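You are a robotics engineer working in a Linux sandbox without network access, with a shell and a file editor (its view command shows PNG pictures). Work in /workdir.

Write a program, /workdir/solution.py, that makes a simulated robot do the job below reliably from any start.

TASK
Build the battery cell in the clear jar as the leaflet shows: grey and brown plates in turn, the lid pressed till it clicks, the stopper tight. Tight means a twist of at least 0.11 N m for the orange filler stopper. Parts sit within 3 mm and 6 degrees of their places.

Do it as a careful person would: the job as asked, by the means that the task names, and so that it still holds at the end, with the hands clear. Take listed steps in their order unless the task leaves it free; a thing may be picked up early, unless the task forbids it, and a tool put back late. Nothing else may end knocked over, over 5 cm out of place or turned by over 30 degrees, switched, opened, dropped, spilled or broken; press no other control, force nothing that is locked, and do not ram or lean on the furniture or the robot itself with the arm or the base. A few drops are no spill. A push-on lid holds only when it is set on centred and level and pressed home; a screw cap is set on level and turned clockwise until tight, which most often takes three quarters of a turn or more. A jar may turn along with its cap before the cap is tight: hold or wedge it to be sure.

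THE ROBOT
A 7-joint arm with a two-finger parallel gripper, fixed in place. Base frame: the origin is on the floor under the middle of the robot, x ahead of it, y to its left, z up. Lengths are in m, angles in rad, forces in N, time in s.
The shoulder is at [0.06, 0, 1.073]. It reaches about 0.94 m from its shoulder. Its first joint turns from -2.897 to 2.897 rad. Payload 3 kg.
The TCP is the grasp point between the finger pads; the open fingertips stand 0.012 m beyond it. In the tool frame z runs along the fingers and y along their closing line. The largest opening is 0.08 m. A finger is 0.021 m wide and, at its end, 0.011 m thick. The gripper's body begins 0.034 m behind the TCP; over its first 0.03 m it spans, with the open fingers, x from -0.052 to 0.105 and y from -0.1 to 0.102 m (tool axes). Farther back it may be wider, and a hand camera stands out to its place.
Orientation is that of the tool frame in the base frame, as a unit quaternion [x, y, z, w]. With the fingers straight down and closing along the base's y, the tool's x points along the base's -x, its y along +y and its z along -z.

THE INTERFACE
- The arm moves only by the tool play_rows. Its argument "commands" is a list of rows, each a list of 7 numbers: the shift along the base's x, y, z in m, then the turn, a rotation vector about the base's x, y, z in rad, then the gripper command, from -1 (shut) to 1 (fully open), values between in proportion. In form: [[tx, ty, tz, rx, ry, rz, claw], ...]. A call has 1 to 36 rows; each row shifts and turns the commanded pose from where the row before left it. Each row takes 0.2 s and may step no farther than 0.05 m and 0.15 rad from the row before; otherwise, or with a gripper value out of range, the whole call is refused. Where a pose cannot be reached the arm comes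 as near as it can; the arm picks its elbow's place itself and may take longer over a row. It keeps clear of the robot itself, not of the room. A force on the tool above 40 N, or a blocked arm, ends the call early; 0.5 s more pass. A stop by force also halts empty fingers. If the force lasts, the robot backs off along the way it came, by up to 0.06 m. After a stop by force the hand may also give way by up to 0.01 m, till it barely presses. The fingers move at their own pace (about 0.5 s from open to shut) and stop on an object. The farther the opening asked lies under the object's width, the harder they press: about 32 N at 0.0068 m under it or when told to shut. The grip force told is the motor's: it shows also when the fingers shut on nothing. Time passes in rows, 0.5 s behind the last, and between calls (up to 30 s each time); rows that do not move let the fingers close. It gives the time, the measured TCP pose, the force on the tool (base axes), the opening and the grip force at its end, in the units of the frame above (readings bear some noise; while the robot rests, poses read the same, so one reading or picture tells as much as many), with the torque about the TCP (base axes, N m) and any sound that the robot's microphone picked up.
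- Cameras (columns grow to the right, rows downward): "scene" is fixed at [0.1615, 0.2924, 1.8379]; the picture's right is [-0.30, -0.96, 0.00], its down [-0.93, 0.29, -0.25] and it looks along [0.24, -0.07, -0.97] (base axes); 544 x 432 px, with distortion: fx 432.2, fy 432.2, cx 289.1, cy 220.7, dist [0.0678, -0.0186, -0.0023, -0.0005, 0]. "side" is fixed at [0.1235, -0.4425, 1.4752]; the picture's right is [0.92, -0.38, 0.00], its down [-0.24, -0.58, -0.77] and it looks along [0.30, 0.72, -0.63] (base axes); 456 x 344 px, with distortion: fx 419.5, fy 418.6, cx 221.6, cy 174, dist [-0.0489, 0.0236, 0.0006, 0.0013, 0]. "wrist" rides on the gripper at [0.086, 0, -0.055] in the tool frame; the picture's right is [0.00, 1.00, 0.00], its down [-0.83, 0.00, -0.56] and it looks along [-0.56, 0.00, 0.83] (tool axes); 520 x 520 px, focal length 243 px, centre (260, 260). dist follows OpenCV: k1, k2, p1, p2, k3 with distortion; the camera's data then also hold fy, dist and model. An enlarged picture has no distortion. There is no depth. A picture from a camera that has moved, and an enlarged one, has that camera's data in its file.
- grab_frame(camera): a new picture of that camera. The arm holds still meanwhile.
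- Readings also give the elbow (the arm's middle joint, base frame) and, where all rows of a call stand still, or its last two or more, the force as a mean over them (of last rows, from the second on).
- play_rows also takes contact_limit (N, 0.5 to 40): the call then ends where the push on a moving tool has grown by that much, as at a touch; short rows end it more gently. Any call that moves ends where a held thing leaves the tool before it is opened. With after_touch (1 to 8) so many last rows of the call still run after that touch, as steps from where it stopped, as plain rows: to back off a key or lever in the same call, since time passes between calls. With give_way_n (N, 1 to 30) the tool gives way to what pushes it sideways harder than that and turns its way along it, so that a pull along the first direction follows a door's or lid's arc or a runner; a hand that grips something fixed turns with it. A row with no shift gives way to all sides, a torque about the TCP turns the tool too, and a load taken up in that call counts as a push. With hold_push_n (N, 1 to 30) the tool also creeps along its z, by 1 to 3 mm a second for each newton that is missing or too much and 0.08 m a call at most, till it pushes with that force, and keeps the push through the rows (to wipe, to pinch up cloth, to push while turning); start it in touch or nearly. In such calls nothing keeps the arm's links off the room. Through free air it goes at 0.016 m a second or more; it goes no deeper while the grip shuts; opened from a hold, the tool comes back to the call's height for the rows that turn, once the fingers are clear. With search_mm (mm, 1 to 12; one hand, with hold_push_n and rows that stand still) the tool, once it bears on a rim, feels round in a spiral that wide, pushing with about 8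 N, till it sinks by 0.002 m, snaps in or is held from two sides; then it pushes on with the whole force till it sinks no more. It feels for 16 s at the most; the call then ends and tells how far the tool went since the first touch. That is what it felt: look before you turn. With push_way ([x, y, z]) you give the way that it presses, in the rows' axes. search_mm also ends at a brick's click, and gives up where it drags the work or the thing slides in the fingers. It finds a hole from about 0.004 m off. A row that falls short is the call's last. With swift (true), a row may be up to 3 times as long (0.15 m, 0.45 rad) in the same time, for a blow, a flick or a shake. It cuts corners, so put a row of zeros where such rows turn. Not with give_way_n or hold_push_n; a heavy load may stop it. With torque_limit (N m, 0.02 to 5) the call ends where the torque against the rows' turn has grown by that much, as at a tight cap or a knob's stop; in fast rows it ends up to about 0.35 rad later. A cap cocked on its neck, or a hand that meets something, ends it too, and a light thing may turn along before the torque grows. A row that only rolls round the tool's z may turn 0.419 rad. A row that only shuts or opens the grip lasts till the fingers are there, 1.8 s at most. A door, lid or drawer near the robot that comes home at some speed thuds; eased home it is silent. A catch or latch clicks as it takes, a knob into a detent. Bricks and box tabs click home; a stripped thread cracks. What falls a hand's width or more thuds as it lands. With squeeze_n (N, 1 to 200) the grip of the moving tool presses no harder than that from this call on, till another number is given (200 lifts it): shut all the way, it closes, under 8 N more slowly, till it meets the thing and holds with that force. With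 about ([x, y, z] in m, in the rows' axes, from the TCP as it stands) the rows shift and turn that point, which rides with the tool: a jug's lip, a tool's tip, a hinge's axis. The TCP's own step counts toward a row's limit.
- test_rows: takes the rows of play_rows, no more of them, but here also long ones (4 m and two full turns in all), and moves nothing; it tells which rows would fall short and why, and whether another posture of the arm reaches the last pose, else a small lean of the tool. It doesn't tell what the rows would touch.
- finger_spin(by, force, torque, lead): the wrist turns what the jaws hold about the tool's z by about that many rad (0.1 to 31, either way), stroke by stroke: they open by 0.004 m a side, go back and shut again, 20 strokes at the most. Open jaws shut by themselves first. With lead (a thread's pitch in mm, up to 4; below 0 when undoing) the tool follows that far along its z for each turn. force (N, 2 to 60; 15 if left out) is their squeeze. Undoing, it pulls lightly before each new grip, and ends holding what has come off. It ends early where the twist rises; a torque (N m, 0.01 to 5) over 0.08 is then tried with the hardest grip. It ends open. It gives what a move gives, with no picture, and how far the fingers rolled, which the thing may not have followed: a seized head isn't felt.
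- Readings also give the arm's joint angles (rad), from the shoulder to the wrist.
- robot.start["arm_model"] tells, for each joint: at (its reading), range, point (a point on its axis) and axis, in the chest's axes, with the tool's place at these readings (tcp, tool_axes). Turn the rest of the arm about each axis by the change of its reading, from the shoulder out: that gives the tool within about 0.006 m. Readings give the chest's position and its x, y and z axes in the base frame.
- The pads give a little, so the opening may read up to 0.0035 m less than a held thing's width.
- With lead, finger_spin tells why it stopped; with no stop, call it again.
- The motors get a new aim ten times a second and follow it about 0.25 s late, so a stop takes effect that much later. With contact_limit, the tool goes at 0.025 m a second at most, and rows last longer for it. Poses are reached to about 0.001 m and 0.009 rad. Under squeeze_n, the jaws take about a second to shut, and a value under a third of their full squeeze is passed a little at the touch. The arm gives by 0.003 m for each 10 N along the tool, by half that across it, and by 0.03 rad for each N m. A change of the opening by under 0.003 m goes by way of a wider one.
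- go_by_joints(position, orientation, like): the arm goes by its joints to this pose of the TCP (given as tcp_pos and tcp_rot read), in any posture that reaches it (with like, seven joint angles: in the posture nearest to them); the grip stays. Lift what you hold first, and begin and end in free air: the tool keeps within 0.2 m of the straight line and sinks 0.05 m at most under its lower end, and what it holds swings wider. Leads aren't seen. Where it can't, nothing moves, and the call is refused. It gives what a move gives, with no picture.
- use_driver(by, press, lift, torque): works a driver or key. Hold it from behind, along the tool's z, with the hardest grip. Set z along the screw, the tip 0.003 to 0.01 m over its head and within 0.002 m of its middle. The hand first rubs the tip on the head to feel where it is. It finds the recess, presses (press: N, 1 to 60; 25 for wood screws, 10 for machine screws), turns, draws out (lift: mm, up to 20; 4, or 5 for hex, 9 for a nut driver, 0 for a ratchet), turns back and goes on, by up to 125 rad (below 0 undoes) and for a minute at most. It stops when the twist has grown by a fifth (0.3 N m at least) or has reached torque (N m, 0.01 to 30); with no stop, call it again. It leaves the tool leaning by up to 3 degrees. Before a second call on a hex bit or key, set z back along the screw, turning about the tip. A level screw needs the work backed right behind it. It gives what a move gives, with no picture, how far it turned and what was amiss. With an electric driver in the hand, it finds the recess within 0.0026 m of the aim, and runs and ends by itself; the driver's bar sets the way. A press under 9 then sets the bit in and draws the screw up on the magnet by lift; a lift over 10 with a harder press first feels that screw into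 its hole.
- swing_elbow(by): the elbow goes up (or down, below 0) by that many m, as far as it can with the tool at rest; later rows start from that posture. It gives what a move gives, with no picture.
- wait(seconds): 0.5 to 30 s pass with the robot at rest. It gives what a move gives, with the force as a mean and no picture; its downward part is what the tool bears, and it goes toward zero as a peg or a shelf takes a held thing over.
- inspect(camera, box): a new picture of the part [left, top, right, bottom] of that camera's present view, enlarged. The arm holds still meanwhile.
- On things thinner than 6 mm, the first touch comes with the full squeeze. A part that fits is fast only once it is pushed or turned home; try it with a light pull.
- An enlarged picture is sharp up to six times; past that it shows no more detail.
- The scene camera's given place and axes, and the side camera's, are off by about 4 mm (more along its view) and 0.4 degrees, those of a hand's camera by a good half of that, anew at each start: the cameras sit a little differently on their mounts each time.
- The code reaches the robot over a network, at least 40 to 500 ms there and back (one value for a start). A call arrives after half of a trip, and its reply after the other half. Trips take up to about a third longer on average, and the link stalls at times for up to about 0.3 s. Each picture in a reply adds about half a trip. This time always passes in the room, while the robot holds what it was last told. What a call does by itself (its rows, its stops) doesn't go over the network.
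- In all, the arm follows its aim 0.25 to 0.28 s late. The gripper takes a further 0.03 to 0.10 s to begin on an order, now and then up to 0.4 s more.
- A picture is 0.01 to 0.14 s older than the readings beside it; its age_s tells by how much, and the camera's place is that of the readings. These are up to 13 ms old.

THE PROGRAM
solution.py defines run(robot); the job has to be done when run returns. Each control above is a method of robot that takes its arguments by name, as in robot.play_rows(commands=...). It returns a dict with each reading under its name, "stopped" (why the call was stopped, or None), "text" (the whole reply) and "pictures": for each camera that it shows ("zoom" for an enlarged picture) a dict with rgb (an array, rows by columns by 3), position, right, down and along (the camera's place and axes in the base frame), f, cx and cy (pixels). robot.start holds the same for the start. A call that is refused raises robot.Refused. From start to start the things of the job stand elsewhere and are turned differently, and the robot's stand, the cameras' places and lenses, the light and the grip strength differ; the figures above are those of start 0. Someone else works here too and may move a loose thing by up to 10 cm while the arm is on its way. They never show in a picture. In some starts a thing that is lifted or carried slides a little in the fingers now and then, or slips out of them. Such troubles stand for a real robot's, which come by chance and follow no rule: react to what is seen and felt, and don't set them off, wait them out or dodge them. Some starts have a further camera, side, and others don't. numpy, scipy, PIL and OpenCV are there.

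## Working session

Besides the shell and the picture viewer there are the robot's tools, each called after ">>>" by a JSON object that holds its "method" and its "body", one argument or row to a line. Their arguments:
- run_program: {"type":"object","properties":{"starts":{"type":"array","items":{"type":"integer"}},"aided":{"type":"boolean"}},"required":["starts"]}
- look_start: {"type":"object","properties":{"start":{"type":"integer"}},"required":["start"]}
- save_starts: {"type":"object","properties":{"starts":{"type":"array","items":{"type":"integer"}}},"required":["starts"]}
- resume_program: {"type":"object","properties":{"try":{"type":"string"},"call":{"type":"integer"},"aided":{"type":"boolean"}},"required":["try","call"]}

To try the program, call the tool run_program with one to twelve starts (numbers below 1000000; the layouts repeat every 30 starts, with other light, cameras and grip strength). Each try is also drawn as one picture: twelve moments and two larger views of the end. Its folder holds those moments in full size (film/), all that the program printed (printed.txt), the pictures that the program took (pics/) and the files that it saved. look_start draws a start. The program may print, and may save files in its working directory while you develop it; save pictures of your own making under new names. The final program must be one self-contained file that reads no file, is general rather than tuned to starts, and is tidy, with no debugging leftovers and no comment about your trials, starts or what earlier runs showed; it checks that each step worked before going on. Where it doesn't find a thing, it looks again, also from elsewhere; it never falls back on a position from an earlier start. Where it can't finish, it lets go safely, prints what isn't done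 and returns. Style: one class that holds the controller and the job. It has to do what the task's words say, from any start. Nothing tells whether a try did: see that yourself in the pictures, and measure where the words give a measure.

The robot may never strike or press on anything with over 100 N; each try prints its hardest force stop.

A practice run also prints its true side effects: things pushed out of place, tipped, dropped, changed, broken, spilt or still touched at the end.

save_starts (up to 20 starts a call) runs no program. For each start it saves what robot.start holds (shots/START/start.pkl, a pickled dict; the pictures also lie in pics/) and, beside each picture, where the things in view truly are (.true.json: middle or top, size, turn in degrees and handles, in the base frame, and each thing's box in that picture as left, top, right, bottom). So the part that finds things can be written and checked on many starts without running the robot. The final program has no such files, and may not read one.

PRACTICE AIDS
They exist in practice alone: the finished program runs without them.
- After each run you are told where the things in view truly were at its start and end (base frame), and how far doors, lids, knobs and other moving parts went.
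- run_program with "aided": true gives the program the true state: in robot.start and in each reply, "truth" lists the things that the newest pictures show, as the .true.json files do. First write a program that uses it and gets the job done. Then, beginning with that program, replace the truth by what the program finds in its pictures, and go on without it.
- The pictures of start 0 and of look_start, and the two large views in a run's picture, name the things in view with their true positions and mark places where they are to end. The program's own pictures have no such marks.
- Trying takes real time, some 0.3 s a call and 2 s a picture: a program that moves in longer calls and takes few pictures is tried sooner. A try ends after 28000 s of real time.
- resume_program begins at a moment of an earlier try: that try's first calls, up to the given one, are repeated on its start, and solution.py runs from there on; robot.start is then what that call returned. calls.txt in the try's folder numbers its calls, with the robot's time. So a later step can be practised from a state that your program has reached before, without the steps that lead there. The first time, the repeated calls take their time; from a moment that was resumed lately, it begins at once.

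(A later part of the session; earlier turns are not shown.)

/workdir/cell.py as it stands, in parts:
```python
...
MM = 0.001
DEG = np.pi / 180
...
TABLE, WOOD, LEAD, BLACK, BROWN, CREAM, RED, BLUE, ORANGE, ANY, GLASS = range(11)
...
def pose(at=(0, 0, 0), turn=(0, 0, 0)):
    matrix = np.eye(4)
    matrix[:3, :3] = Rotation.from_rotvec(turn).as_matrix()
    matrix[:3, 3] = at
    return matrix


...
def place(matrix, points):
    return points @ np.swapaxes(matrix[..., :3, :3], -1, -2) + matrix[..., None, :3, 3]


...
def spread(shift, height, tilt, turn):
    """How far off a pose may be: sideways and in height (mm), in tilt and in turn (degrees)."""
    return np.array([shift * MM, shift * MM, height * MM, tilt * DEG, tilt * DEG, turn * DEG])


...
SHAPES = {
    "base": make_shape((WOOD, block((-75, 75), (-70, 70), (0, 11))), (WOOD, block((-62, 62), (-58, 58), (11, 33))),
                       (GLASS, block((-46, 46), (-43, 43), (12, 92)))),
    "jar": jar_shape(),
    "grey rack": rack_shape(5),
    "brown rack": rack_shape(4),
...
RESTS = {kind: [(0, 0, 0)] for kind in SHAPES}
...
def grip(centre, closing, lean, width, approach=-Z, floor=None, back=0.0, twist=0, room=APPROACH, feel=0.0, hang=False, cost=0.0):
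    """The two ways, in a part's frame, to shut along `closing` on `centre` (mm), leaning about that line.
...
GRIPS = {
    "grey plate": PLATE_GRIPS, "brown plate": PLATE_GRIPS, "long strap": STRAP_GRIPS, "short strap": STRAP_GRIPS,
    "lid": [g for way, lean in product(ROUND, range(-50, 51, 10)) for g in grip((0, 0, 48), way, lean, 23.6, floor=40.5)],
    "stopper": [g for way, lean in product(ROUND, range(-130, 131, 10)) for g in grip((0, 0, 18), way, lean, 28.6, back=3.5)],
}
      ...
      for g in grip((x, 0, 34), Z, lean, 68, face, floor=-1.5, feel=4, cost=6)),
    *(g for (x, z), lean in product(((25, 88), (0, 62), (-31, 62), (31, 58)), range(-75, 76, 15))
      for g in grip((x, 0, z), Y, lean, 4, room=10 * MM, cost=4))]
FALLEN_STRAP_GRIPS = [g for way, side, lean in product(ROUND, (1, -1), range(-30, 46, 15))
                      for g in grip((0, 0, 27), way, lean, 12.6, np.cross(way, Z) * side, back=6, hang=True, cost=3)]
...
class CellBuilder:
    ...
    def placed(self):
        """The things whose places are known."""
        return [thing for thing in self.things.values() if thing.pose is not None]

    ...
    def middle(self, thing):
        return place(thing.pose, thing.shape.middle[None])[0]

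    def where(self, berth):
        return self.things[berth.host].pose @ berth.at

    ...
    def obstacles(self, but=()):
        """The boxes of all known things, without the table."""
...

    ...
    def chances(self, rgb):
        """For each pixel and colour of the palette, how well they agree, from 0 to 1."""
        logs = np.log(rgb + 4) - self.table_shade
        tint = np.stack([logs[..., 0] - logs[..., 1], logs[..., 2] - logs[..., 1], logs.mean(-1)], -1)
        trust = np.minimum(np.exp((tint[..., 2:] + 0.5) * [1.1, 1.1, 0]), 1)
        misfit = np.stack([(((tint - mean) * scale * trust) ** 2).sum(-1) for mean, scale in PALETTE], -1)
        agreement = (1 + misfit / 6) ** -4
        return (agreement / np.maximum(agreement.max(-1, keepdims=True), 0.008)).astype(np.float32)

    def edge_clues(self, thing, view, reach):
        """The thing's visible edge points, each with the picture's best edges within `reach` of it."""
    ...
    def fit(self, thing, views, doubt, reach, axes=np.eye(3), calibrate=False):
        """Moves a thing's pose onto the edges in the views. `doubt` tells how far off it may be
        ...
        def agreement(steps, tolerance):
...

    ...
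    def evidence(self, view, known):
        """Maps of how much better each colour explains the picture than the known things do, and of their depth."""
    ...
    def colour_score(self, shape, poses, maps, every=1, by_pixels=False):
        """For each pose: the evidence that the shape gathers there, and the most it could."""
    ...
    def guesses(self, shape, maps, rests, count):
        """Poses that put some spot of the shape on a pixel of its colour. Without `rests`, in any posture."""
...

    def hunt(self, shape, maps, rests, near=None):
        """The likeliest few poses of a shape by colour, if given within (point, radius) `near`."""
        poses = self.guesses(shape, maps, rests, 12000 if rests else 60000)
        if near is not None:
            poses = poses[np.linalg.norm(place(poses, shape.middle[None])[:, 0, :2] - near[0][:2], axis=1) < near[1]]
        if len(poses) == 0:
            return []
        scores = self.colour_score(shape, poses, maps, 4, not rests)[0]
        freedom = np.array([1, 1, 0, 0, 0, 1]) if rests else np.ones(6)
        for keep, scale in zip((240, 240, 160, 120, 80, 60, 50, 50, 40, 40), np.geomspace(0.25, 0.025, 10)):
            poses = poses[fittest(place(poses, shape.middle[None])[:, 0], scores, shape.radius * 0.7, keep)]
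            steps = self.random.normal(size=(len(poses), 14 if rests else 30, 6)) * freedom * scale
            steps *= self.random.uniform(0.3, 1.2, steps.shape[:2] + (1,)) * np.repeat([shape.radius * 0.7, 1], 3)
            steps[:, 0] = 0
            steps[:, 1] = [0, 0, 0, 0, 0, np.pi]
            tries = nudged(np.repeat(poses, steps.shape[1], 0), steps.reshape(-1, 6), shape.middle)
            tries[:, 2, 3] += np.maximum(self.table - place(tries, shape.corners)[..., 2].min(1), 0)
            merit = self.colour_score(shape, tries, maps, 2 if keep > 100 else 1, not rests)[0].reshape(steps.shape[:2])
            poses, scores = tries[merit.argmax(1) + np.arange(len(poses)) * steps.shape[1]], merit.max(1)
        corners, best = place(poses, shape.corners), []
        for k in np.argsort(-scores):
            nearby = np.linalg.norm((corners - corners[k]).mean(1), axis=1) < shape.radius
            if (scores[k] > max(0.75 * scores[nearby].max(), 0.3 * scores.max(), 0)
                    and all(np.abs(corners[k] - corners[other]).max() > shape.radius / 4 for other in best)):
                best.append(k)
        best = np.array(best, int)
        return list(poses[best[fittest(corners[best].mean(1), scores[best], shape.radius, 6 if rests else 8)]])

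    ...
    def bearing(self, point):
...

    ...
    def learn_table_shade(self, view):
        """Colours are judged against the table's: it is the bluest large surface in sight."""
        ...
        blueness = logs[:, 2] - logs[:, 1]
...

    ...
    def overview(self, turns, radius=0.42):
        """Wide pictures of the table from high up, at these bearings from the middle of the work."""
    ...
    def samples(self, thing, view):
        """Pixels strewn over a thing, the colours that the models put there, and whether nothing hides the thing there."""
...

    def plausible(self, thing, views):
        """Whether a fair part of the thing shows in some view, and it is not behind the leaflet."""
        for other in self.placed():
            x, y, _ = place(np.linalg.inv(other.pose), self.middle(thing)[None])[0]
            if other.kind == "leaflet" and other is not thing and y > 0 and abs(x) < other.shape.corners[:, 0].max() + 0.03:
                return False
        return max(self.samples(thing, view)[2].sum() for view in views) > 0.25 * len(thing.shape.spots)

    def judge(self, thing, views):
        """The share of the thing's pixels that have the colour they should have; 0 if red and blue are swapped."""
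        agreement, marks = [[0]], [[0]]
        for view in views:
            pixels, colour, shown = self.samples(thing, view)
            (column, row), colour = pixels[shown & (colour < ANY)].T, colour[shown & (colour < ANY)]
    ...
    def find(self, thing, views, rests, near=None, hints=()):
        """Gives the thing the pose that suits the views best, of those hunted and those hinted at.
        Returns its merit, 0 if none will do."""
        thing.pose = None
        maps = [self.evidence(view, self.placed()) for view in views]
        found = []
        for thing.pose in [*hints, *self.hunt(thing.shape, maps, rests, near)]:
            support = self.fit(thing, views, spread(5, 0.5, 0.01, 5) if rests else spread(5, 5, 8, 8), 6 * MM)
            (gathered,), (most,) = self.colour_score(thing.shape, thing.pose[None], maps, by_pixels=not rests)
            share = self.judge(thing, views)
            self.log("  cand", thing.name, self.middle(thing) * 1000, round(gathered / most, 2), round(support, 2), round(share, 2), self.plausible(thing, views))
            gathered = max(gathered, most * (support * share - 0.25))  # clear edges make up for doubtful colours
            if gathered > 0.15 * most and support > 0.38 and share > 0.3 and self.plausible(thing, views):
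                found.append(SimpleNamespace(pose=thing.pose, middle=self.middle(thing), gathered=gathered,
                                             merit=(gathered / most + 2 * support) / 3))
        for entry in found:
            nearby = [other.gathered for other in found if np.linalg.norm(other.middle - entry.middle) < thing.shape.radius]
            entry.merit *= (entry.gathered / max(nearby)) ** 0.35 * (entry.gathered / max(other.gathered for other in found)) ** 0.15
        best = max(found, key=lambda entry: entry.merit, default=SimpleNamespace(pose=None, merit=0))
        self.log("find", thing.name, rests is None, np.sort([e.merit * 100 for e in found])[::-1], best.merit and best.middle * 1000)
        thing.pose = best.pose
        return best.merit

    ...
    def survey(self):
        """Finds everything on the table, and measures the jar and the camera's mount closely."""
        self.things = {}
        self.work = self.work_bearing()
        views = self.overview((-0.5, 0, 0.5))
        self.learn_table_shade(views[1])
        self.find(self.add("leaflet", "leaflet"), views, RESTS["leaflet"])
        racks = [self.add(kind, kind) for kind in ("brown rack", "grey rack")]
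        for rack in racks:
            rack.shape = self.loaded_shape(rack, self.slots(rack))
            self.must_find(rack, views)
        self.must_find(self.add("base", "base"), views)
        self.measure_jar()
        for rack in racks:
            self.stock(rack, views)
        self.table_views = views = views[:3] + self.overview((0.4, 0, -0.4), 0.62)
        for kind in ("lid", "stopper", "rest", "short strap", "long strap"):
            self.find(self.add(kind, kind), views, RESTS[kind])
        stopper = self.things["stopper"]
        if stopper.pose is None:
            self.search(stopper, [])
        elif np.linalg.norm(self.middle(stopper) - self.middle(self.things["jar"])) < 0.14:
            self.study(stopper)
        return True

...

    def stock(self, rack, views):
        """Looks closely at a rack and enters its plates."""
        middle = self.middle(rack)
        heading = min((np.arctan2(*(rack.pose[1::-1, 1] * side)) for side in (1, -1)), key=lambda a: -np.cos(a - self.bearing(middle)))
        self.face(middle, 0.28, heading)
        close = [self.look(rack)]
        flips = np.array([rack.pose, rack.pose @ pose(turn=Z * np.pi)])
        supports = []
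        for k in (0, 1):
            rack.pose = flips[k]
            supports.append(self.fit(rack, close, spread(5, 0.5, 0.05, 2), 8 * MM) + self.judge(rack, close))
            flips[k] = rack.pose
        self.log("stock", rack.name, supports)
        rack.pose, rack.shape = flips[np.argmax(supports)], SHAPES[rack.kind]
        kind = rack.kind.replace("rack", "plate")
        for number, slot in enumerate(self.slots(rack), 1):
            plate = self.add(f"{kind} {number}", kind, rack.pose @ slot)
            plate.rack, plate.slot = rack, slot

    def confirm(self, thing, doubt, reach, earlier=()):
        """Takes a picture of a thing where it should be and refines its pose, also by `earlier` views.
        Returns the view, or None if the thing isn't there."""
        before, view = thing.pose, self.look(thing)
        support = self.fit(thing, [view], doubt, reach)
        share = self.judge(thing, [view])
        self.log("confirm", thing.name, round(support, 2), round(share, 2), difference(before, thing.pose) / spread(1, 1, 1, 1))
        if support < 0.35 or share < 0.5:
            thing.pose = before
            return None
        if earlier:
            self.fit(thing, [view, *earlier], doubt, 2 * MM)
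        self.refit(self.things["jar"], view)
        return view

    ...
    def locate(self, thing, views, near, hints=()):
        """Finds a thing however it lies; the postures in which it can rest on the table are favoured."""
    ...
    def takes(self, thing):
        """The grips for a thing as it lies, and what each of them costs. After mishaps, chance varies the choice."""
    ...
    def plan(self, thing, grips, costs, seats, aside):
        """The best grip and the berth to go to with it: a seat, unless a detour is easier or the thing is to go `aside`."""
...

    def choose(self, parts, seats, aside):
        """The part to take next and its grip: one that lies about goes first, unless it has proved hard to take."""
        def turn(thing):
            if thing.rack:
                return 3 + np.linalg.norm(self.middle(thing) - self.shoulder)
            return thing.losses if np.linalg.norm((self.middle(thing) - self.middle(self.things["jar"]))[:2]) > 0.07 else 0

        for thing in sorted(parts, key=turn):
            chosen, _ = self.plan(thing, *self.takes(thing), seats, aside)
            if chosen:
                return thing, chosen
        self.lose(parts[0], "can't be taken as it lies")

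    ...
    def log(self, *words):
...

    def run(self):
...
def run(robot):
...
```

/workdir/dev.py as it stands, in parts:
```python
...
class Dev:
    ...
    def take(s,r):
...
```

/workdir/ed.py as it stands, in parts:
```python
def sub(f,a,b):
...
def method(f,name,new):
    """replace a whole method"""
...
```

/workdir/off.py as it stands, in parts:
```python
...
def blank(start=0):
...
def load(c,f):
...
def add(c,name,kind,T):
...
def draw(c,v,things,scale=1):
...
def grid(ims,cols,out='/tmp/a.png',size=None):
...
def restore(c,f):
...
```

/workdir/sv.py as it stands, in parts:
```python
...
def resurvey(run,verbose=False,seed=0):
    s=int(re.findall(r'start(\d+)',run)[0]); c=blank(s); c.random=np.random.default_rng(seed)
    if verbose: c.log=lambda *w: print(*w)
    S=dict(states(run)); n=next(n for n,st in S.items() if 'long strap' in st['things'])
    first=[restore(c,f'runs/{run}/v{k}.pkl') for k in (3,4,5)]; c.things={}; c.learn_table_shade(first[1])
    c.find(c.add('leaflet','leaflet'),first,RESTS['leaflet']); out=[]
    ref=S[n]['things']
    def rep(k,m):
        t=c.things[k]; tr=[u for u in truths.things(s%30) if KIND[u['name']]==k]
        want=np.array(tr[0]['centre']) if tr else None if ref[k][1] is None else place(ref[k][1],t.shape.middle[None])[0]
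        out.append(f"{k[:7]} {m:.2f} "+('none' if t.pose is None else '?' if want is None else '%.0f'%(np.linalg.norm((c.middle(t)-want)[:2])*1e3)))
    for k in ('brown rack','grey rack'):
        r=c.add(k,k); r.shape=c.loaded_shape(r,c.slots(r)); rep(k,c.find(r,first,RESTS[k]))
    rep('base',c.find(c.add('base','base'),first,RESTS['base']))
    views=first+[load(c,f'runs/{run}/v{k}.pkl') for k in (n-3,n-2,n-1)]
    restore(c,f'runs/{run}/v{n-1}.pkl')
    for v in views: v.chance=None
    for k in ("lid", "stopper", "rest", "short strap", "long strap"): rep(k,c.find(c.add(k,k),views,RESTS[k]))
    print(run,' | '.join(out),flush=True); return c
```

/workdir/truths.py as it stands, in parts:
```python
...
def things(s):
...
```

```bash
cd /workdir; cat > /tmp/t.py <<'E'
from ed import *
sub('d','''        agreement = (1 + misfit / 6) ** -4
''','''        agreement = (1 + misfit / 6) ** -4
        for colour, in_shade in ((LEAD, BLACK), (CREAM, BROWN)):
            agreement[..., colour] = np.maximum(agreement[..., colour], 0.7 * agreement[..., in_shade])
''')
sub('d','''    def hunt(self, shape, maps, rests, near=None):
''','''    def supported(self, shape, poses):
        """For each pose, whether the shape is low enough to rest on the table or on a thing beside it."""
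        frames, halves = self.obstacles([thing for thing in self.placed() if thing.kind == "leaflet"])
        corners = place(poses, shape.corners)
        tops = frames[:, 2, 3] + (np.abs(frames[:, 2, :3]) * halves).sum(1)
        beside = cdist(corners[..., :2].mean(1), frames[:, :2, 3]) < shape.radius + halves.max(1)
        return corners[..., 2].min(1) < np.where(beside, tops, self.table).max(1) + 5 * MM

    def hunt(self, shape, maps, rests, near=None):
''')
sub('d','''        poses = self.guesses(shape, maps, rests, 12000 if rests else 60000)
''','''        poses = self.guesses(shape, maps, rests, 12000 if rests else 80000)
        poses = poses[self.supported(shape, poses)]
''')
sub('d','''            merit = self.colour_score(shape, tries, maps, 2 if keep > 100 else 1, not rests)[0].reshape(steps.shape[:2])
''','''            merit = self.colour_score(shape, tries, maps, 2 if keep > 100 else 1, not rests)[0]
            merit = (merit * self.supported(shape, tries)).reshape(steps.shape[:2])
''')
method('e','plausible','''    def plausible(self, thing, views):
        """Whether a fair part of the thing shows in some view, and it is neither in the table,
        nor in another part's place, nor behind the leaflet."""
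        if place(thing.pose, thing.shape.corners)[:, 2].min() < self.table - 6 * MM:
            return False
        for other in self.placed():
            x, y, _ = place(np.linalg.inv(other.pose), self.middle(thing)[None])[0]
            if other.kind == "leaflet" and other is not thing and y > 0 and abs(x) < other.shape.corners[:, 0].max() + 0.03:
                return False
            if other.kind in GRIPS and other is not thing and np.linalg.norm(self.middle(other) - self.middle(thing)) < 6 * MM:
                return False
        return max(self.samples(thing, view)[2].sum() for view in views) > 0.25 * len(thing.shape.spots)
''')
sub('e','support < 0.35 or share < 0.5','support < 0.35 or share < 0.4')
E
python3 - < /tmp/t.py
cat > /tmp/t2.py <<'E'
from off import *
import time
def go(run,n,name,near,r=.2):
    c=blank(int(run.split('start')[1])); V=[restore(c,f'runs/{run}/v{k}.pkl') for k in (n-2,n-1,n)]
    t=c.things[name]; t.pose=None; c.log=lambda *w: (w[0]!='  cand') and print(*w)
    t0=time.time(); ok=c.locate(t,V,(np.array(near)/1e3,r)); print(run,n,ok,time.time()-t0)
    im=draw(c,V[1],[t] if ok else [],400/V[1].rgb.shape[0]); cv2.putText(im,run[-2:]+' '+str(n),(5,22),0,.7,(0,255,255),2); return im
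ims=[go('026_start61',22,'grey plate 5',(70,690,0)),go('026_start61',25,'grey plate 5',(79,670,0),.06),go('026_start62',33,'brown plate 1',(483,124,0)),
 go('026_start65',80,'grey plate 3',(454,420,0)),go('026_start65',83,'grey plate 3',(454,420,0),.08),go('026_start66',33,'brown plate 1',(294,503,0)),go('026_start61',34,'grey plate 4',(221,627,0),.2),go('026_start61',43,'grey plate 3',(267,640,0),.2)]
grid(ims,4)
E
python3 - < /tmp/t2.py
```

```text
recognise grey plate 5 [40.75 30.11  7.  ] [ 79.67 669.86 791.61]
find grey plate 5 True [49.38 48.46 40.73 38.19 37.15] [ 79.87 670.08 790.27]
find grey plate 5 False [] 0
find grey plate 5 False [] 0
026_start61 22 True 22.018810272216797
recognise grey plate 5 [52.26 35.45  0.  ] [ 79.13 669.8  792.84]
026_start61 25 True 0.45169639587402344
recognise brown plate 1 [7.49 2.71 2.23] [482.69 151.04 807.79]
find brown plate 1 True [] 0
find brown plate 1 False [] 0
find brown plate 1 False [] 0
026_start62 33 False 21.620158433914185
recognise grey plate 3 [25.78 23.29  5.14] [460.82 396.2  792.28]
find grey plate 3 True [65.89 65.44 64.98 63.02 59.42 59.26 55.59 53.49] [478.77 398.48 801.97]
find grey plate 3 False [] 0
find grey plate 3 False [] 0
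026_start65 80 True 22.835790634155273
recognise grey plate 3 [23.41 20.73  0.18] [459.37 396.01 792.2 ]
find grey plate 3 True [70.94 70.84 64.57 50.17 37.4 ] [478.32 398.93 803.5 ]
find grey plate 3 False [] 0
find grey plate 3 False [] 0
026_start65 83 True 17.944322109222412
recognise brown plate 1 [20.28 11.37  8.51] [271.97 556.16 806.85]
find brown plate 1 True [] 0
find brown plate 1 False [] 0
find brown plate 1 False [] 0
026_start66 33 False 19.564457178115845
recognise grey plate 4 [39.07  4.85  0.14] [ 79.25 670.95 791.93]
find grey plate 4 True [60.05 49.35 41.59 39.76 37.86 36.15] [175.85 684.33 805.46]
find grey plate 4 False [] 0
find grey plate 4 False [] 0
026_start61 34 True 19.158893585205078
recognise grey plate 3 [1.93 1.14 0.41] [147.56 705.63 792.84]
find grey plate 3 True [75.35 75.34 62.39] [235.65 650.45 789.24]
find grey plate 3 False [] 0
find grey plate 3 False [] 0
026_start61 43 True 15.669928312301636
```

View /tmp/a.png

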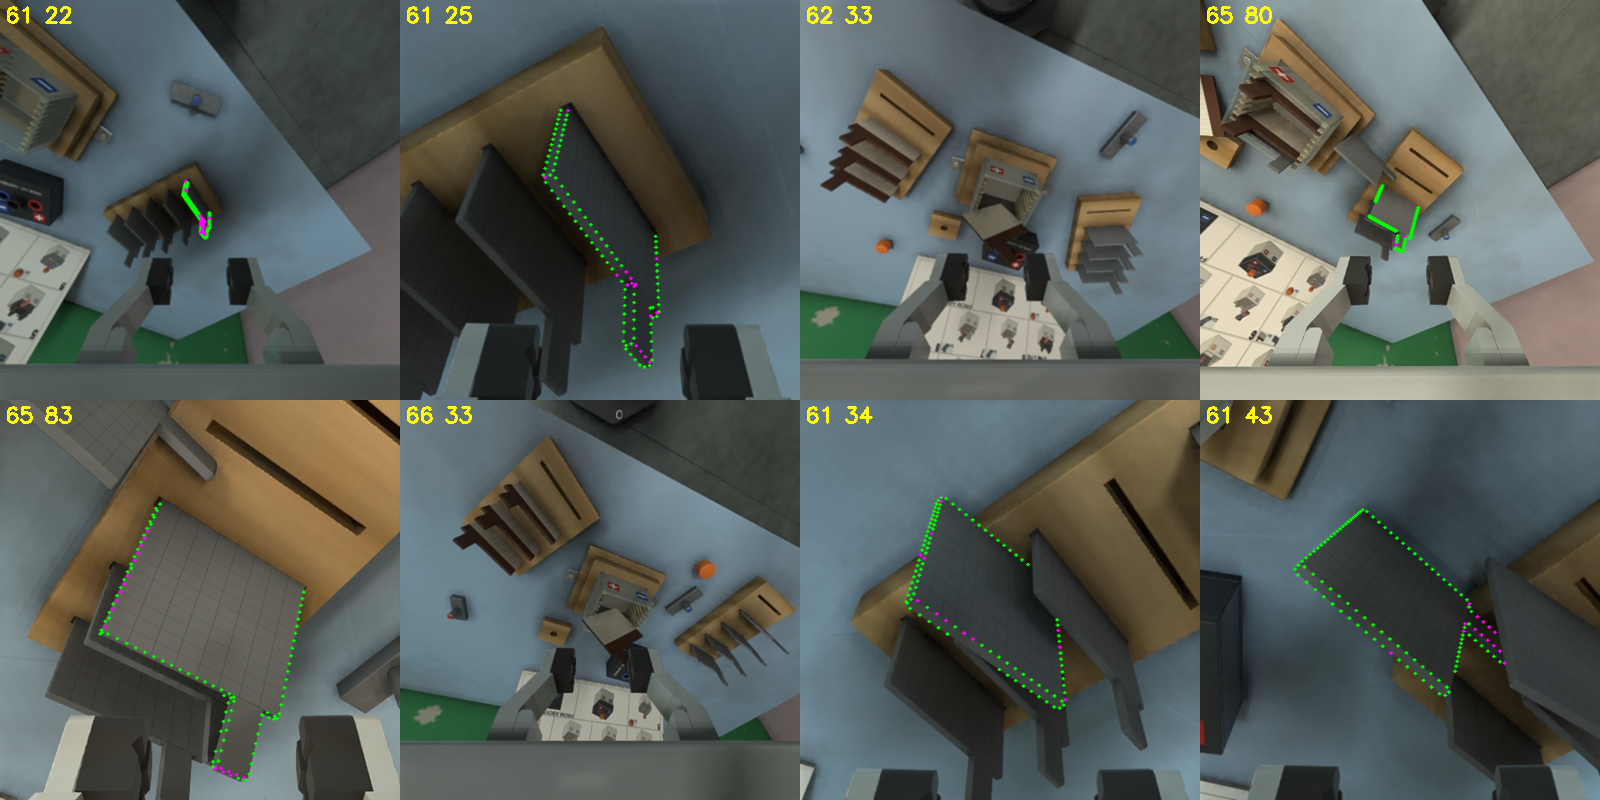

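```bash
cd /workdir; cat > /tmp/t2.py <<'E'
from off import *
import time
run,n,name='026_start62',33,'brown plate 1'
c=blank(62); V=[restore(c,f'runs/{run}/v{k}.pkl') for k in (n-2,n-1,n)]
t=c.things[name]; t.pose=None
maps=[c.evidence(v,c.placed()) for v in V]
H=c.hunt(t.shape,maps,None,(np.array([.483,.124,0]),.2))
for T in H: print(place(T,t.shape.middle[None])[0]*1e3,c.colour_score(t.shape,T[None],maps,by_pixels=True))
best=[]
for y,a,z,x,f in product((16,24),range(0,360,20),(90,100,110),(-8,0,8),(0,180)):
    best.append(c.things['jar'].pose@pose(np.array([x,y,z])*MM,Y*a*DEG)@pose(turn=Z*f*DEG)@pose(-Z*.034))
best=np.array(best); g,m=c.colour_score(t.shape,best,maps,by_pixels=True)
for k in np.argsort(-g)[:3]:
    t.pose=best[k]; s=c.fit(t,V,spread(5,5,8,8),6*MM); print(g[k],m[k],s,c.judge(t,V),c.middle(t)*1e3,c.colour_score(t.shape,t.pose[None],maps,by_pixels=True))
ims=[draw(c,v,[t],1) for v in V]
for m_ in maps:
    g=m_.gain[1:-1,1:-1]; ims.append(np.uint8(np.stack([g[...,CREAM]*0,g[...,CREAM],g[...,BROWN]],-1).clip(0,1)*255/.7*.7))
grid(ims,3,size=480)
E
python3 - < /tmp/t2.py
```

```text
[491.96 168.47 853.89] (array([0.03]), array([0.08]))
[698.39 169.92 799.85] (array([0.02]), array([0.12]))
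[479.93 174.14 870.44] (array([0.02]), array([0.11]))
[558.64 204.84 908.01] (array([0.02]), array([0.12]))
[689.47 155.31 833.87] (array([0.02]), array([0.12]))
[498.99 140.57 855.41] (array([0.02]), array([0.06]))
[563.2  190.14 908.68] (array([0.02]), array([0.13]))
[716.66 162.73 797.09] (array([0.02]), array([0.11]))
0.004880852531641722 0.14372669632895088 0.31716188565376513 0.706544705364653 [484.65 168.3  864.05] (array([0.01]), array([0.15]))
0.002378633595071733 0.16213516245944595 0.33214868065013115 0.6793507756488726 [480.74 162.57 842.74] (array([-0.]), array([0.15]))
0.001823426689952612 0.13697044278843498 0.27869969839741016 0.6603664436864335 [484.24 139.87 840.51] (array([0.]), array([0.13]))
```

View /tmp/a.png

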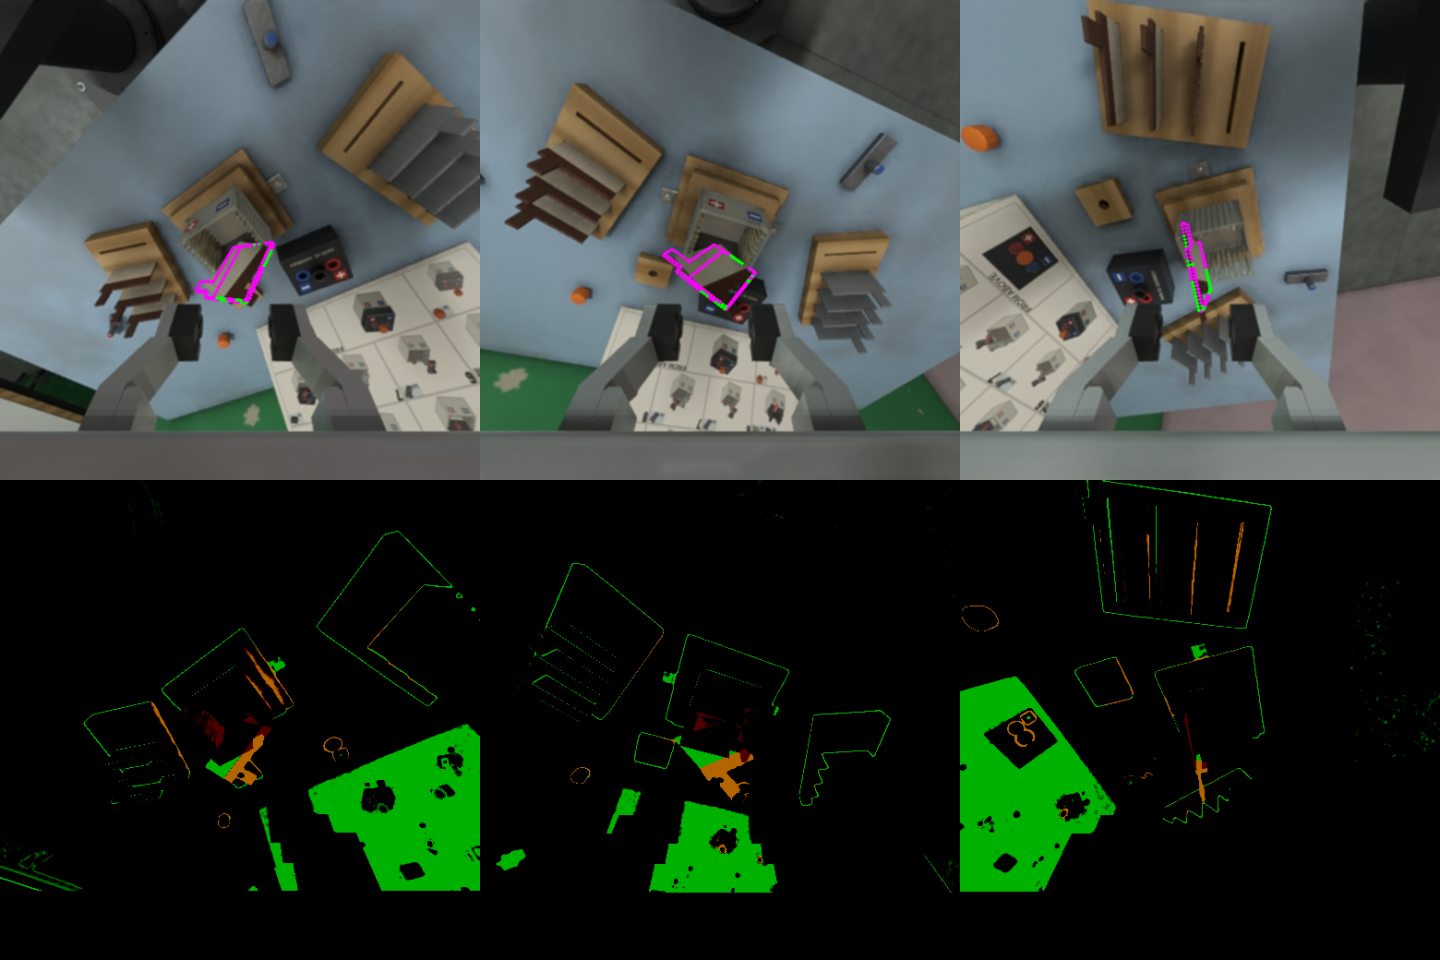

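```bash
cd /workdir; grep -h "leaflet" runs/026_start62/log.txt | head -8; grep "find leaflet" runs/02[0-6]_start*/log.txt | cut -c6-110
```

```text
[5|16]   cand leaflet [872.6 239.6 872.6] 0.77 0.17 0.83 True
[5|16]   cand leaflet [821.2 230.6 871.9] 0.76 0.37 0.83 True
[5|16]   cand leaflet [1137.6  366.5  872. ] 0.7 0.17 0.79 True
[5|16] find leaflet False [] 0
020_start30/log.txt:[5|13] find leaflet False [] 0
020_start37/log.txt:[5|12] find leaflet False [81.3] [462.3 939.8 872.4]
020_start39/log.txt:[5|12] find leaflet False [56.  55.5] [566.  848.8 872.4]
020_start42/log.txt:[5|12] find leaflet False [82.  60.4] [870.7 272.3 869.3]
020_start48/log.txt:[5|15] find leaflet False [60.8] [430.5 883.1 870.6]
020_start49/log.txt:[5|12] find leaflet False [75.3] [505.2 834.4 871.7]
021_start48/log.txt:[5|18] find leaflet False [72.] [426.8 878.9 871.5]
021_start49/log.txt:[5|14] find leaflet False [52.7] [514.3 849.1 871.4]
022_start48/log.txt:[5|18] find leaflet False [62.7] [436.4 867.4 872.9]
022_start49/log.txt:[5|14] find leaflet False [70.8] [508.  824.6 873.6]
023_start31/log.txt:[5|15] find leaflet False [87.5] [563.5 781.1 870.3]
023_start32/log.txt:[5|15] find leaflet False [65.4] [802.2 228.2 871.8]
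024_start34/log.txt:[5|13] find leaflet False [80.1] [883.5 199.1 868.8]
024_start35/log.txt:[5|18] find leaflet False [] 0
024_start36/log.txt:[5|17] find leaflet False [89.] [453.9 878.4 871.3]
024_start38/log.txt:[5|13] find leaflet False [79.  54.7] [578.3 652.1 870.1]
024_start40/log.txt:[5|16] find leaflet False [78.5] [528.4 687.9 867.3]
024_start43/log.txt:[5|14] find leaflet False [] 0
025_start33/log.txt:[5|12] find leaflet False [80.6] [587.2 737.7 869.4]
025_start44/log.txt:[5|13] find leaflet False [77.9] [509.  722.  870.1]
025_start45/log.txt:[5|14] find leaflet False [85.3] [469.7 919.4 870.6]
025_start47/log.txt:[5|15] find leaflet False [63.5] [529.8 678.  868.7]
026_start61/log.txt:[5|13] find leaflet False [85.9] [563.6 780.  870.4]
026_start62/log.txt:[5|16] find leaflet False [] 0
026_start65/log.txt:[5|13] find leaflet False [82.8] [834.3 266.4 871.5]
026_start66/log.txt:[5|13] find leaflet False [75.8] [459.7 867.2 872.2]
```

```bash
cd /workdir; cat > /tmp/t2.py <<'E'
from off import *
import truths
ims=[]
for run in ('026_start62','024_start35','024_start43'):
    s=int(run.split('start')[1]); c=blank(s); V=[restore(c,f'runs/{run}/v{k}.pkl') for k in (3,4,5)]; c.things={}; c.learn_table_shade(V[1])
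    tr=[u for u in truths.things(s%30) if u['name']=='leaflet']; print(tr)
    t=c.add('leaflet','leaflet'); maps=[c.evidence(v,[]) for v in V]
    best=(-1,None)
    for T in c.hunt(t.shape,maps,RESTS['leaflet']):
        t.pose=T; m0=c.middle(t); sup=c.fit(t,V,spread(5,.5,.01,5),6*MM); s2=c.fit(t,V,spread(20,2,1,5),30*MM); print(m0*1e3,sup,c.middle(t)*1e3,s2); best=max(best,(s2,t.pose),key=lambda e:e[0])
    t.pose=best[1]; ims+=[draw(c,v,[t],1) for v in V]
grid(ims,3,size=400)
E
python3 - < /tmp/t2.py
```

```text
[]
[875.52 235.34 872.29] 0.17348014704457781 [883.03 216.66 868.78] 0.18367064048809398
[834.4  235.18 872.29] 0.3731876554438203 [815.09 234.83 869.16] 0.7510875815174123
[]
[846.46 264.91 872.29] 0.33811894128984 [831.98 264.35 866.16] 0.850040740784371
[878.5  273.7  872.29] 0.2703850292088187 [832.15 264.39 866.13] 0.8512184983609995
[]
[898.49 380.5  872.29] 0.6985121289167036 [872.75 373.82 882.39] 0.8725008178736633
[936.11 392.31 872.29] 0.1916965792041968 [873.58 374.28 881.72] 0.8694928274313766
[1096.44  446.09  872.29] 0.15287774194028825 [1070.51  442.75  871.1 ] 0.20652343075976906
[1118.36  475.71  872.29] 0.11828511095128909 [1091.06  467.46  873.78] 0.15090931446387784
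```

View /tmp/a.png

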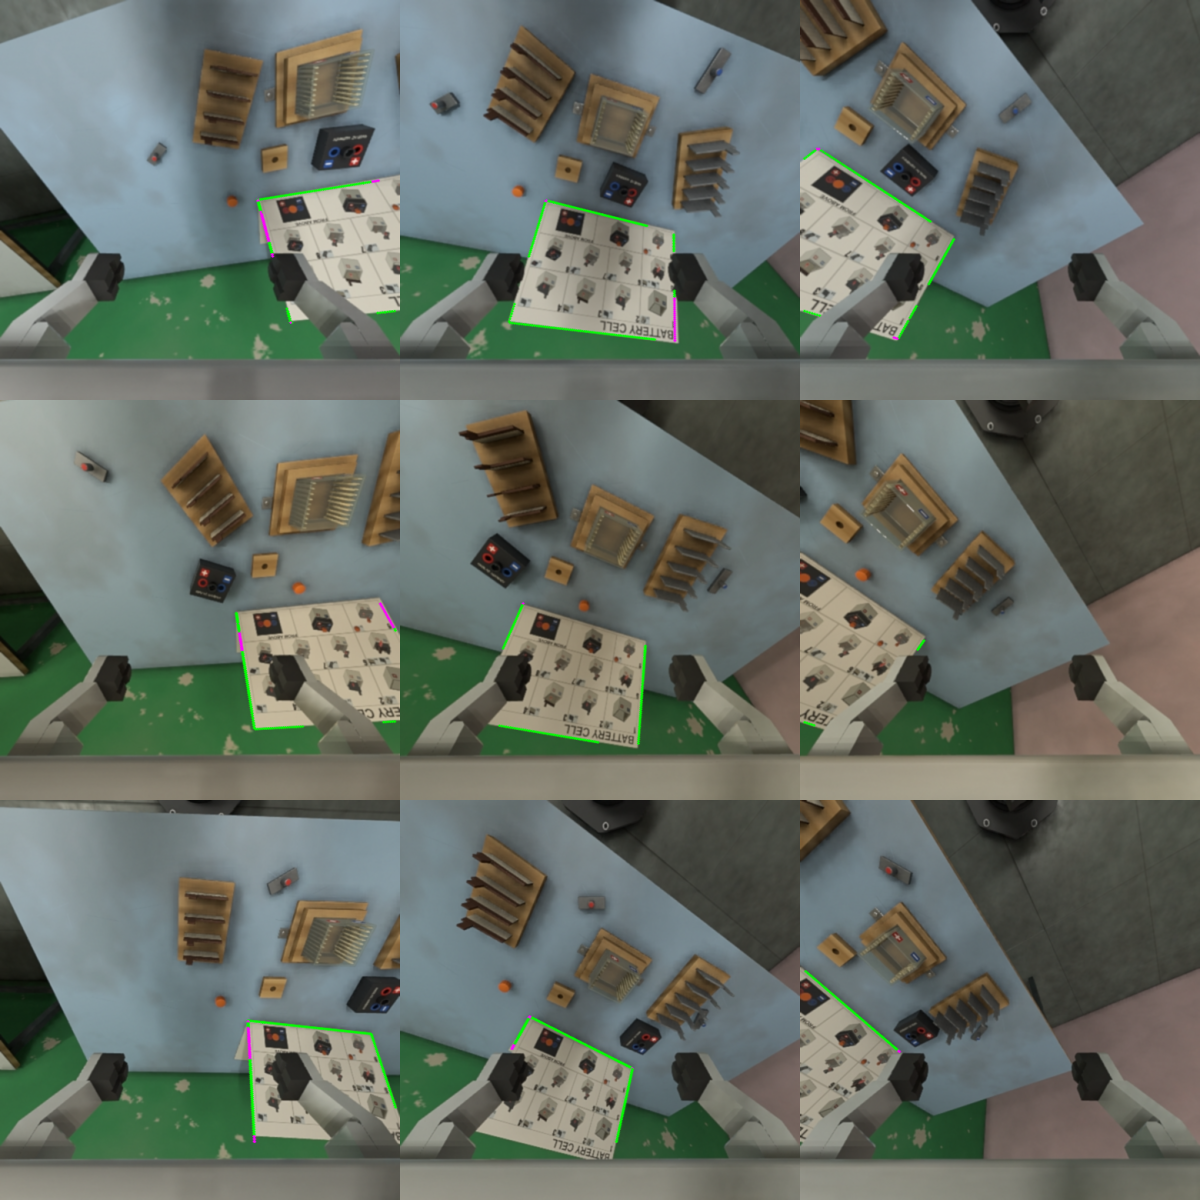

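```bash
cd /workdir; cat > /tmp/t.py <<'E'
from ed import *
sub('e','''        found = []
        for thing.pose in [*hints, *self.hunt(thing.shape, maps, rests, near)]:
            support = self.fit(thing, views, spread(5, 0.5, 0.01, 5) if rests else spread(5, 5, 8, 8), 6 * MM)
''','''        found, slack = [], max(thing.shape.radius / 12, 5 * MM)
        for thing.pose in [*hints, *self.hunt(thing.shape, maps, rests, near)]:
            support = self.fit(thing, views, spread(slack / MM, 0.5, 0.01, 5) if rests else spread(5, 5, 8, 8), 1.2 * slack)
''')
sub('e','''        views = self.overview((-0.5, 0, 0.5))
        self.learn_table_shade(views[1])
        self.find(self.add("leaflet", "leaflet"), views, RESTS["leaflet"])
''','''        views = self.overview((-0.5, 0, 0.5))
        self.table_views = views + self.overview((0.4, 0, -0.4), 0.62)
        self.learn_table_shade(views[1])
        self.find(self.add("leaflet", "leaflet"), self.table_views, RESTS["leaflet"])
''')
sub('e','''        self.table_views = views = views[:3] + self.overview((0.4, 0, -0.4), 0.62)
        for kind in ("lid", "stopper", "rest", "short strap", "long strap"):
            self.find(self.add(kind, kind), views, RESTS[kind])
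''','''        for kind in ("lid", "stopper", "rest", "short strap", "long strap"):
            self.find(self.add(kind, kind), self.table_views, RESTS[kind])
''')
sub('e','self.stock(rack, views)','self.stock(rack)')
sub('e','def stock(self, rack, views)','def stock(self, rack)')
s=open('sv.py').read()
s=s.replace("c.find(c.add('leaflet','leaflet'),first,RESTS['leaflet']); out=[]","outer=[load(c,f'runs/{run}/v{k}.pkl') for k in ((n-3,n-2,n-1) if run<'027' else (6,7,8))]; out=['leaf %.2f'%c.find(c.add('leaflet','leaflet'),first+outer,RESTS['leaflet'])]; L=c.things['leaflet'].pose")
s=s.replace("views=first+[load(c,f'runs/{run}/v{k}.pkl') for k in (n-3,n-2,n-1)]","views=first+outer")
s=s.replace("    for v in views: v.chance=None\n","    for v in views: v.chance=None\n    c.things['leaflet'].pose=L\n")
open('sv.py','w').write(s)
E
python3 - < /tmp/t.py
cat > /tmp/t2.py <<'E'
from sv import *
runs=sorted(os.path.basename(p) for p in glob.glob('runs/02[0456]_start*'))
for r in runs[int(os.environ['PART'])::2]:
    try: resurvey(r)
    except Exception as e: print(r,repr(e))
E
(PART=0 python3 - < /tmp/t2.py > /tmp/o0 2>&1 &  PART=1 python3 - < /tmp/t2.py > /tmp/o1 2>&1; wait); cat /tmp/o0 /tmp/o1
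```

```text
Still running in the background as job /tmp/bash_jobs.1000/400b74acbc0a (pid 7627).
```

```bash
cat /tmp/o0 /tmp/o1; uptime
```

```text
020_start30 leaf 0.78 | brown r 0.64 2 | grey ra 0.57 3 | base 0.73 2 | lid 0.59 2 | stopper 0.78 1 | rest 0.85 0 | short s 0.74 2 | long st 0.60 2
020_start39 leaf 0.76 | brown r 0.72 2 | grey ra 0.77 4 | base 0.80 3 | lid 0.63 2 | stopper 0.79 1 | rest 0.84 0 | short s 0.61 2 | long st 0.69 2
020_start48 leaf 0.72 | brown r 0.72 2 | grey ra 0.79 4 | base 0.75 3 | lid 0.61 3 | stopper 0.74 2 | rest 0.84 0 | short s 0.72 2 | long st 0.66 3
024_start34 leaf 0.73 | brown r 0.64 2 | grey ra 0.60 5 | base 0.70 3 | lid 0.54 1 | stopper 0.75 2 | rest 0.79 0 | short s 0.72 1 | long st 0.52 4
024_start36 leaf 0.85 | brown r 0.77 1 | grey ra 0.70 2 | base 0.82 2 | lid 0.59 2 | stopper 0.78 2 | rest 0.86 0 | short s 0.66 1 | long st 0.74 2
024_start40 leaf 0.73 | brown r 0.73 2 | grey ra 0.76 4 | base 0.77 3 | lid 0.65 2 | stopper 0.81 1 | rest 0.87 2 | short s 0.76 0 | long st 0.72 2
025_start33 leaf 0.74 | brown r 0.65 1 | grey ra 0.72 1 | base 0.76 1 | lid 0.58 3 | stopper 0.79 1 | rest 0.84 1 | short s 0.62 2 | long st 0.62 1
025_start45 leaf 0.85 | brown r 0.65 4 | grey ra 0.71 2 | base 0.73 3 | lid 0.57 4 | stopper 0.79 3 | rest 0.79 0 | short s 0.58 2 | long st 0.63 3
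026_start61 leaf 0.81 | brown r 0.69 1 | grey ra 0.56 2 | base 0.78 1 | lid 0.60 2 | stopper 0.77 2 | rest 0.82 0 | short s 0.70 2 | long st 0.71 1
020_start37 leaf 0.80 | brown r 0.71 2 | grey ra 0.72 2 | base 0.74 1 | lid 0.49 3 | stopper 0.67 3 | rest 0.79 0 | short s 0.49 3 | long st 0.59 3
020_start42 leaf 0.77 | brown r 0.67 3 | grey ra 0.56 1 | base 0.70 3 | lid 0.60 3 | stopper 0.74 3 | rest 0.80 0 | short s 0.60 2 | long st 0.57 4
020_start49 leaf 0.72 | brown r 0.63 2 | grey ra 0.66 6 | base 0.72 4 | lid 0.59 2 | stopper 0.68 2 | rest 0.81 0 | short s 0.62 2 | long st 0.75 2
024_start35 leaf 0.74 | brown r 0.74 2 | grey ra 0.71 5 | base 0.76 3 | lid 0.60 2 | stopper 0.79 3 | rest 0.82 0 | short s 0.79 1 | long st 0.73 3
024_start38 leaf 0.74 | brown r 0.75 3 | grey ra 0.67 2 | base 0.75 2 | lid 0.58 2 | stopper 0.72 3 | rest 0.83 1 | short s 0.49 2 | long st 0.66 2
024_start43 leaf 0.70 | brown r 0.62 2 | grey ra 0.67 4 | base 0.72 3 | lid 0.58 3 | stopper 0.78 2 | rest 0.83 0 | short s 0.73 2 | long st 0.67 4
025_start44 leaf 0.75 | brown r 0.70 4 | grey ra 0.70 3 | base 0.77 3 | lid 0.58 2 | stopper 0.79 1 | rest 0.87 2 | short s 0.66 2 | long st 0.63 3
025_start47 leaf 0.77 | brown r 0.74 1 | grey ra 0.65 1 | base 0.78 1 | lid 0.66 1 | stopper 0.78 1 | rest 0.86 0 | short s 0.69 1 | long st 0.61 2
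026_start62 leaf 0.71 | brown r 0.72 3 | grey ra 0.67 4 | base 0.74 3 | lid 0.64 1 | stopper 0.67 2 | rest 0.83 0 | short s 0.58 1 | long st 0.64 1
 15:20:36 up  7:46,  0 users,  load average: 3.48, 3.46, 2.80
```

```bash
cd /workdir; cat > /tmp/t.py <<'E'
from ed import *
sub('b','''    *(g for (x, z), lean in product(((25, 88), (0, 62), (-31, 62), (31, 58)), range(-75, 76, 15))
      for g in grip((x, 0, z), Y, lean, 4, room=10 * MM, cost=4))]
''','''    *(g for y, lean in product((-5, 5), range(-60, 61, 20)) for g in grip((25, y, 88), X, lean, 14, cost=4)),
    *(g for x, z, inwards, span in ((25, 88, 0, 75), (-5, 62, -15, 45), (-33, 62, -45, 60), (33, 34, 105, 30), (-33, 34, -90, 45),
                                    (33, 7, 135, 60), (-33, 7, -135, 60), (0, 7, 180, 45))
      for lean in range(-span, span + 1, 15)
      for g in grip((x, 0, z), Y, lean, 4, pose(turn=Y * inwards * DEG)[:3, :3] @ -Z, room=10 * MM, cost=4))]
''')
sub('f','''            chosen, _ = self.plan(thing, *self.takes(thing), seats, aside)
            if chosen:
                return thing, chosen
''','''            grips, costs = self.takes(thing)
            if np.isfinite(costs.min()):
                return thing, self.plan(thing, grips, costs, seats, aside)[0] or grips[costs.argmin()]
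''')
E
python3 - < /tmp/t.py
cat > fall.py <<'E'
"""fallen poses recorded in runs: feasibility of grips"""
from off import *
def fallen(pats):
    for f in sorted(sum([glob.glob(f'runs/{p}_start*/log.txt') for p in pats],[])):
        run=f.split('/')[1]; L=open(f).read().split('\n'); seen=[]
        for i,l in enumerate(L):
            m=re.match(r'\[(\d+)\|\d+\] plan (\w+ plate \d|\w+ strap|lid) ',l)
            if not m or not os.path.exists(f'runs/{run}/v{int(m[1])+1}.pkl'): continue
            st=pickle.load(open(f'runs/{run}/v{int(m[1])+1}.pkl','rb'))['state']; T=st['things'][m[2]][1]
            if T is None or st['held'] or T[2,2]>.99 or any(np.abs(T-U).max()<.1 and np.abs(T-U)[:3,3].max()<.01 for U in seen): continue
            seen.append(T)
            if place(T,SHAPES[st['things'][m[2]][0]].corners)[:,2].min()>st['table']-.006: yield run,int(m[1])+1,m[2]
def describe(g):
    return f"w{g.width*1e3:.0f} c{(g.centre*1e3).round().astype(int).tolist()} a{g.take[:3,2].round(1).tolist()}{' hang' if g.hang else ''}"
def scene_at(run,n):
    c=blank(int(run.split('start')[1])); c.table_views=[restore(c,f'runs/{run}/v{k}.pkl') for k in (3,4,5)]; restore(c,f'runs/{run}/v{n}.pkl')
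    c.work=c.bearing(c.things['jar'].pose[:3,3]); return c
if __name__=='__main__':
    for run,n,name in fallen(os.environ.get('RUNS','018 020 024 025 026').split()):
        c=scene_at(run,n); t=c.things[name]; grips,costs=c.takes(t); k=costs.argmin()
        print(run,n,name,(c.middle(t)*1e3).round(),'up',t.pose[2,:3].round(2),np.isfinite(costs).sum(),round(costs[k],1),describe(grips[k]) if np.isfinite(costs[k]) else '',flush=True)
E
python3 - < fall.py; cat /tmp/o0 /tmp/o1 | tail -n +19
```

```text
018_start30 39 brown plate 2 [514.  40. 755.] up [ 0.01 -0.95  0.32] 2 11.8 w14 c[25, 0, 80] a[0.0, 1.0, 0.0] hang
020_start30 58 brown plate 4 [513. -54. 802.] up [0.31 0.06 0.95] 17 0.8 w14 c[25, 0, 88] a[0.0, 0.0, -1.0]
024_start40 41 brown plate 2 [385. 216. 801.] up [0.27 0.   0.96] 7 0.5 w14 c[25, 0, 88] a[0.0, 0.0, -1.0]
024_start40 49 brown plate 2 [369. 168. 767.] up [-0.    1.    0.01] 3 2.3 w14 c[25, 0, 88] a[0.0, -1.0, -0.0]
025_start33 47 grey plate 3 [163. 578. 757.] up [ 0.   -0.93  0.37] 1 12.7 w14 c[25, 0, 80] a[0.0, 1.0, 0.0] hang
025_start44 70 grey plate 2 [291. 688. 741.] up [0. 1. 0.] 0 inf 
025_start45 55 brown plate 3 [601. 792. 777.] up [-0.04  0.7   0.71] 0 inf 
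025_start47 42 grey plate 4 [ 16. 516. 767.] up [-0. -1.  0.] 6 10.6 w14 c[25, 0, 80] a[0.0, 0.9, -0.4] hang
026_start61 35 grey plate 4 [176. 684. 806.] up [-1. -0.  0.] 18 4.1 w4 c[-33, 0, 34] a[1.0, 0.0, -0.0]
026_start61 44 grey plate 3 [236. 650. 789.] up [-0.97 -0.04  0.25] 7 4.4 w4 c[-33, 0, 34] a[1.0, 0.0, -0.3]
026_start62 53 brown plate 1 [  751. -1527.   742.] up [ 0. -1.  0.] 0 inf 
026_start65 37 brown plate 1 [553.  94. 752.] up [ 0.29 -0.96  0.01] 0 inf 
026_start65 75 grey plate 4 [435. 311. 795.] up [-1.    0.01  0.09] 13 4.2 w4 c[-33, 0, 34] a[1.0, 0.0, -0.3]
026_start65 84 grey plate 3 [467. 397. 779.] up [-0.   -0.44 -0.9 ] 0 inf 
026_start62 leaf 0.71 | brown r 0.72 3 | grey ra 0.67 4 | base 0.74 3 | lid 0.64 1 | stopper 0.67 2 | rest 0.83 0 | short s 0.58 1 | long st 0.64 1
026_start66 leaf 0.74 | brown r 0.72 1 | grey ra 0.65 3 | base 0.81 0 | lid 0.61 3 | stopper 0.79 2 | rest 0.84 0 | short s 0.61 3 | long st 0.71 2
```

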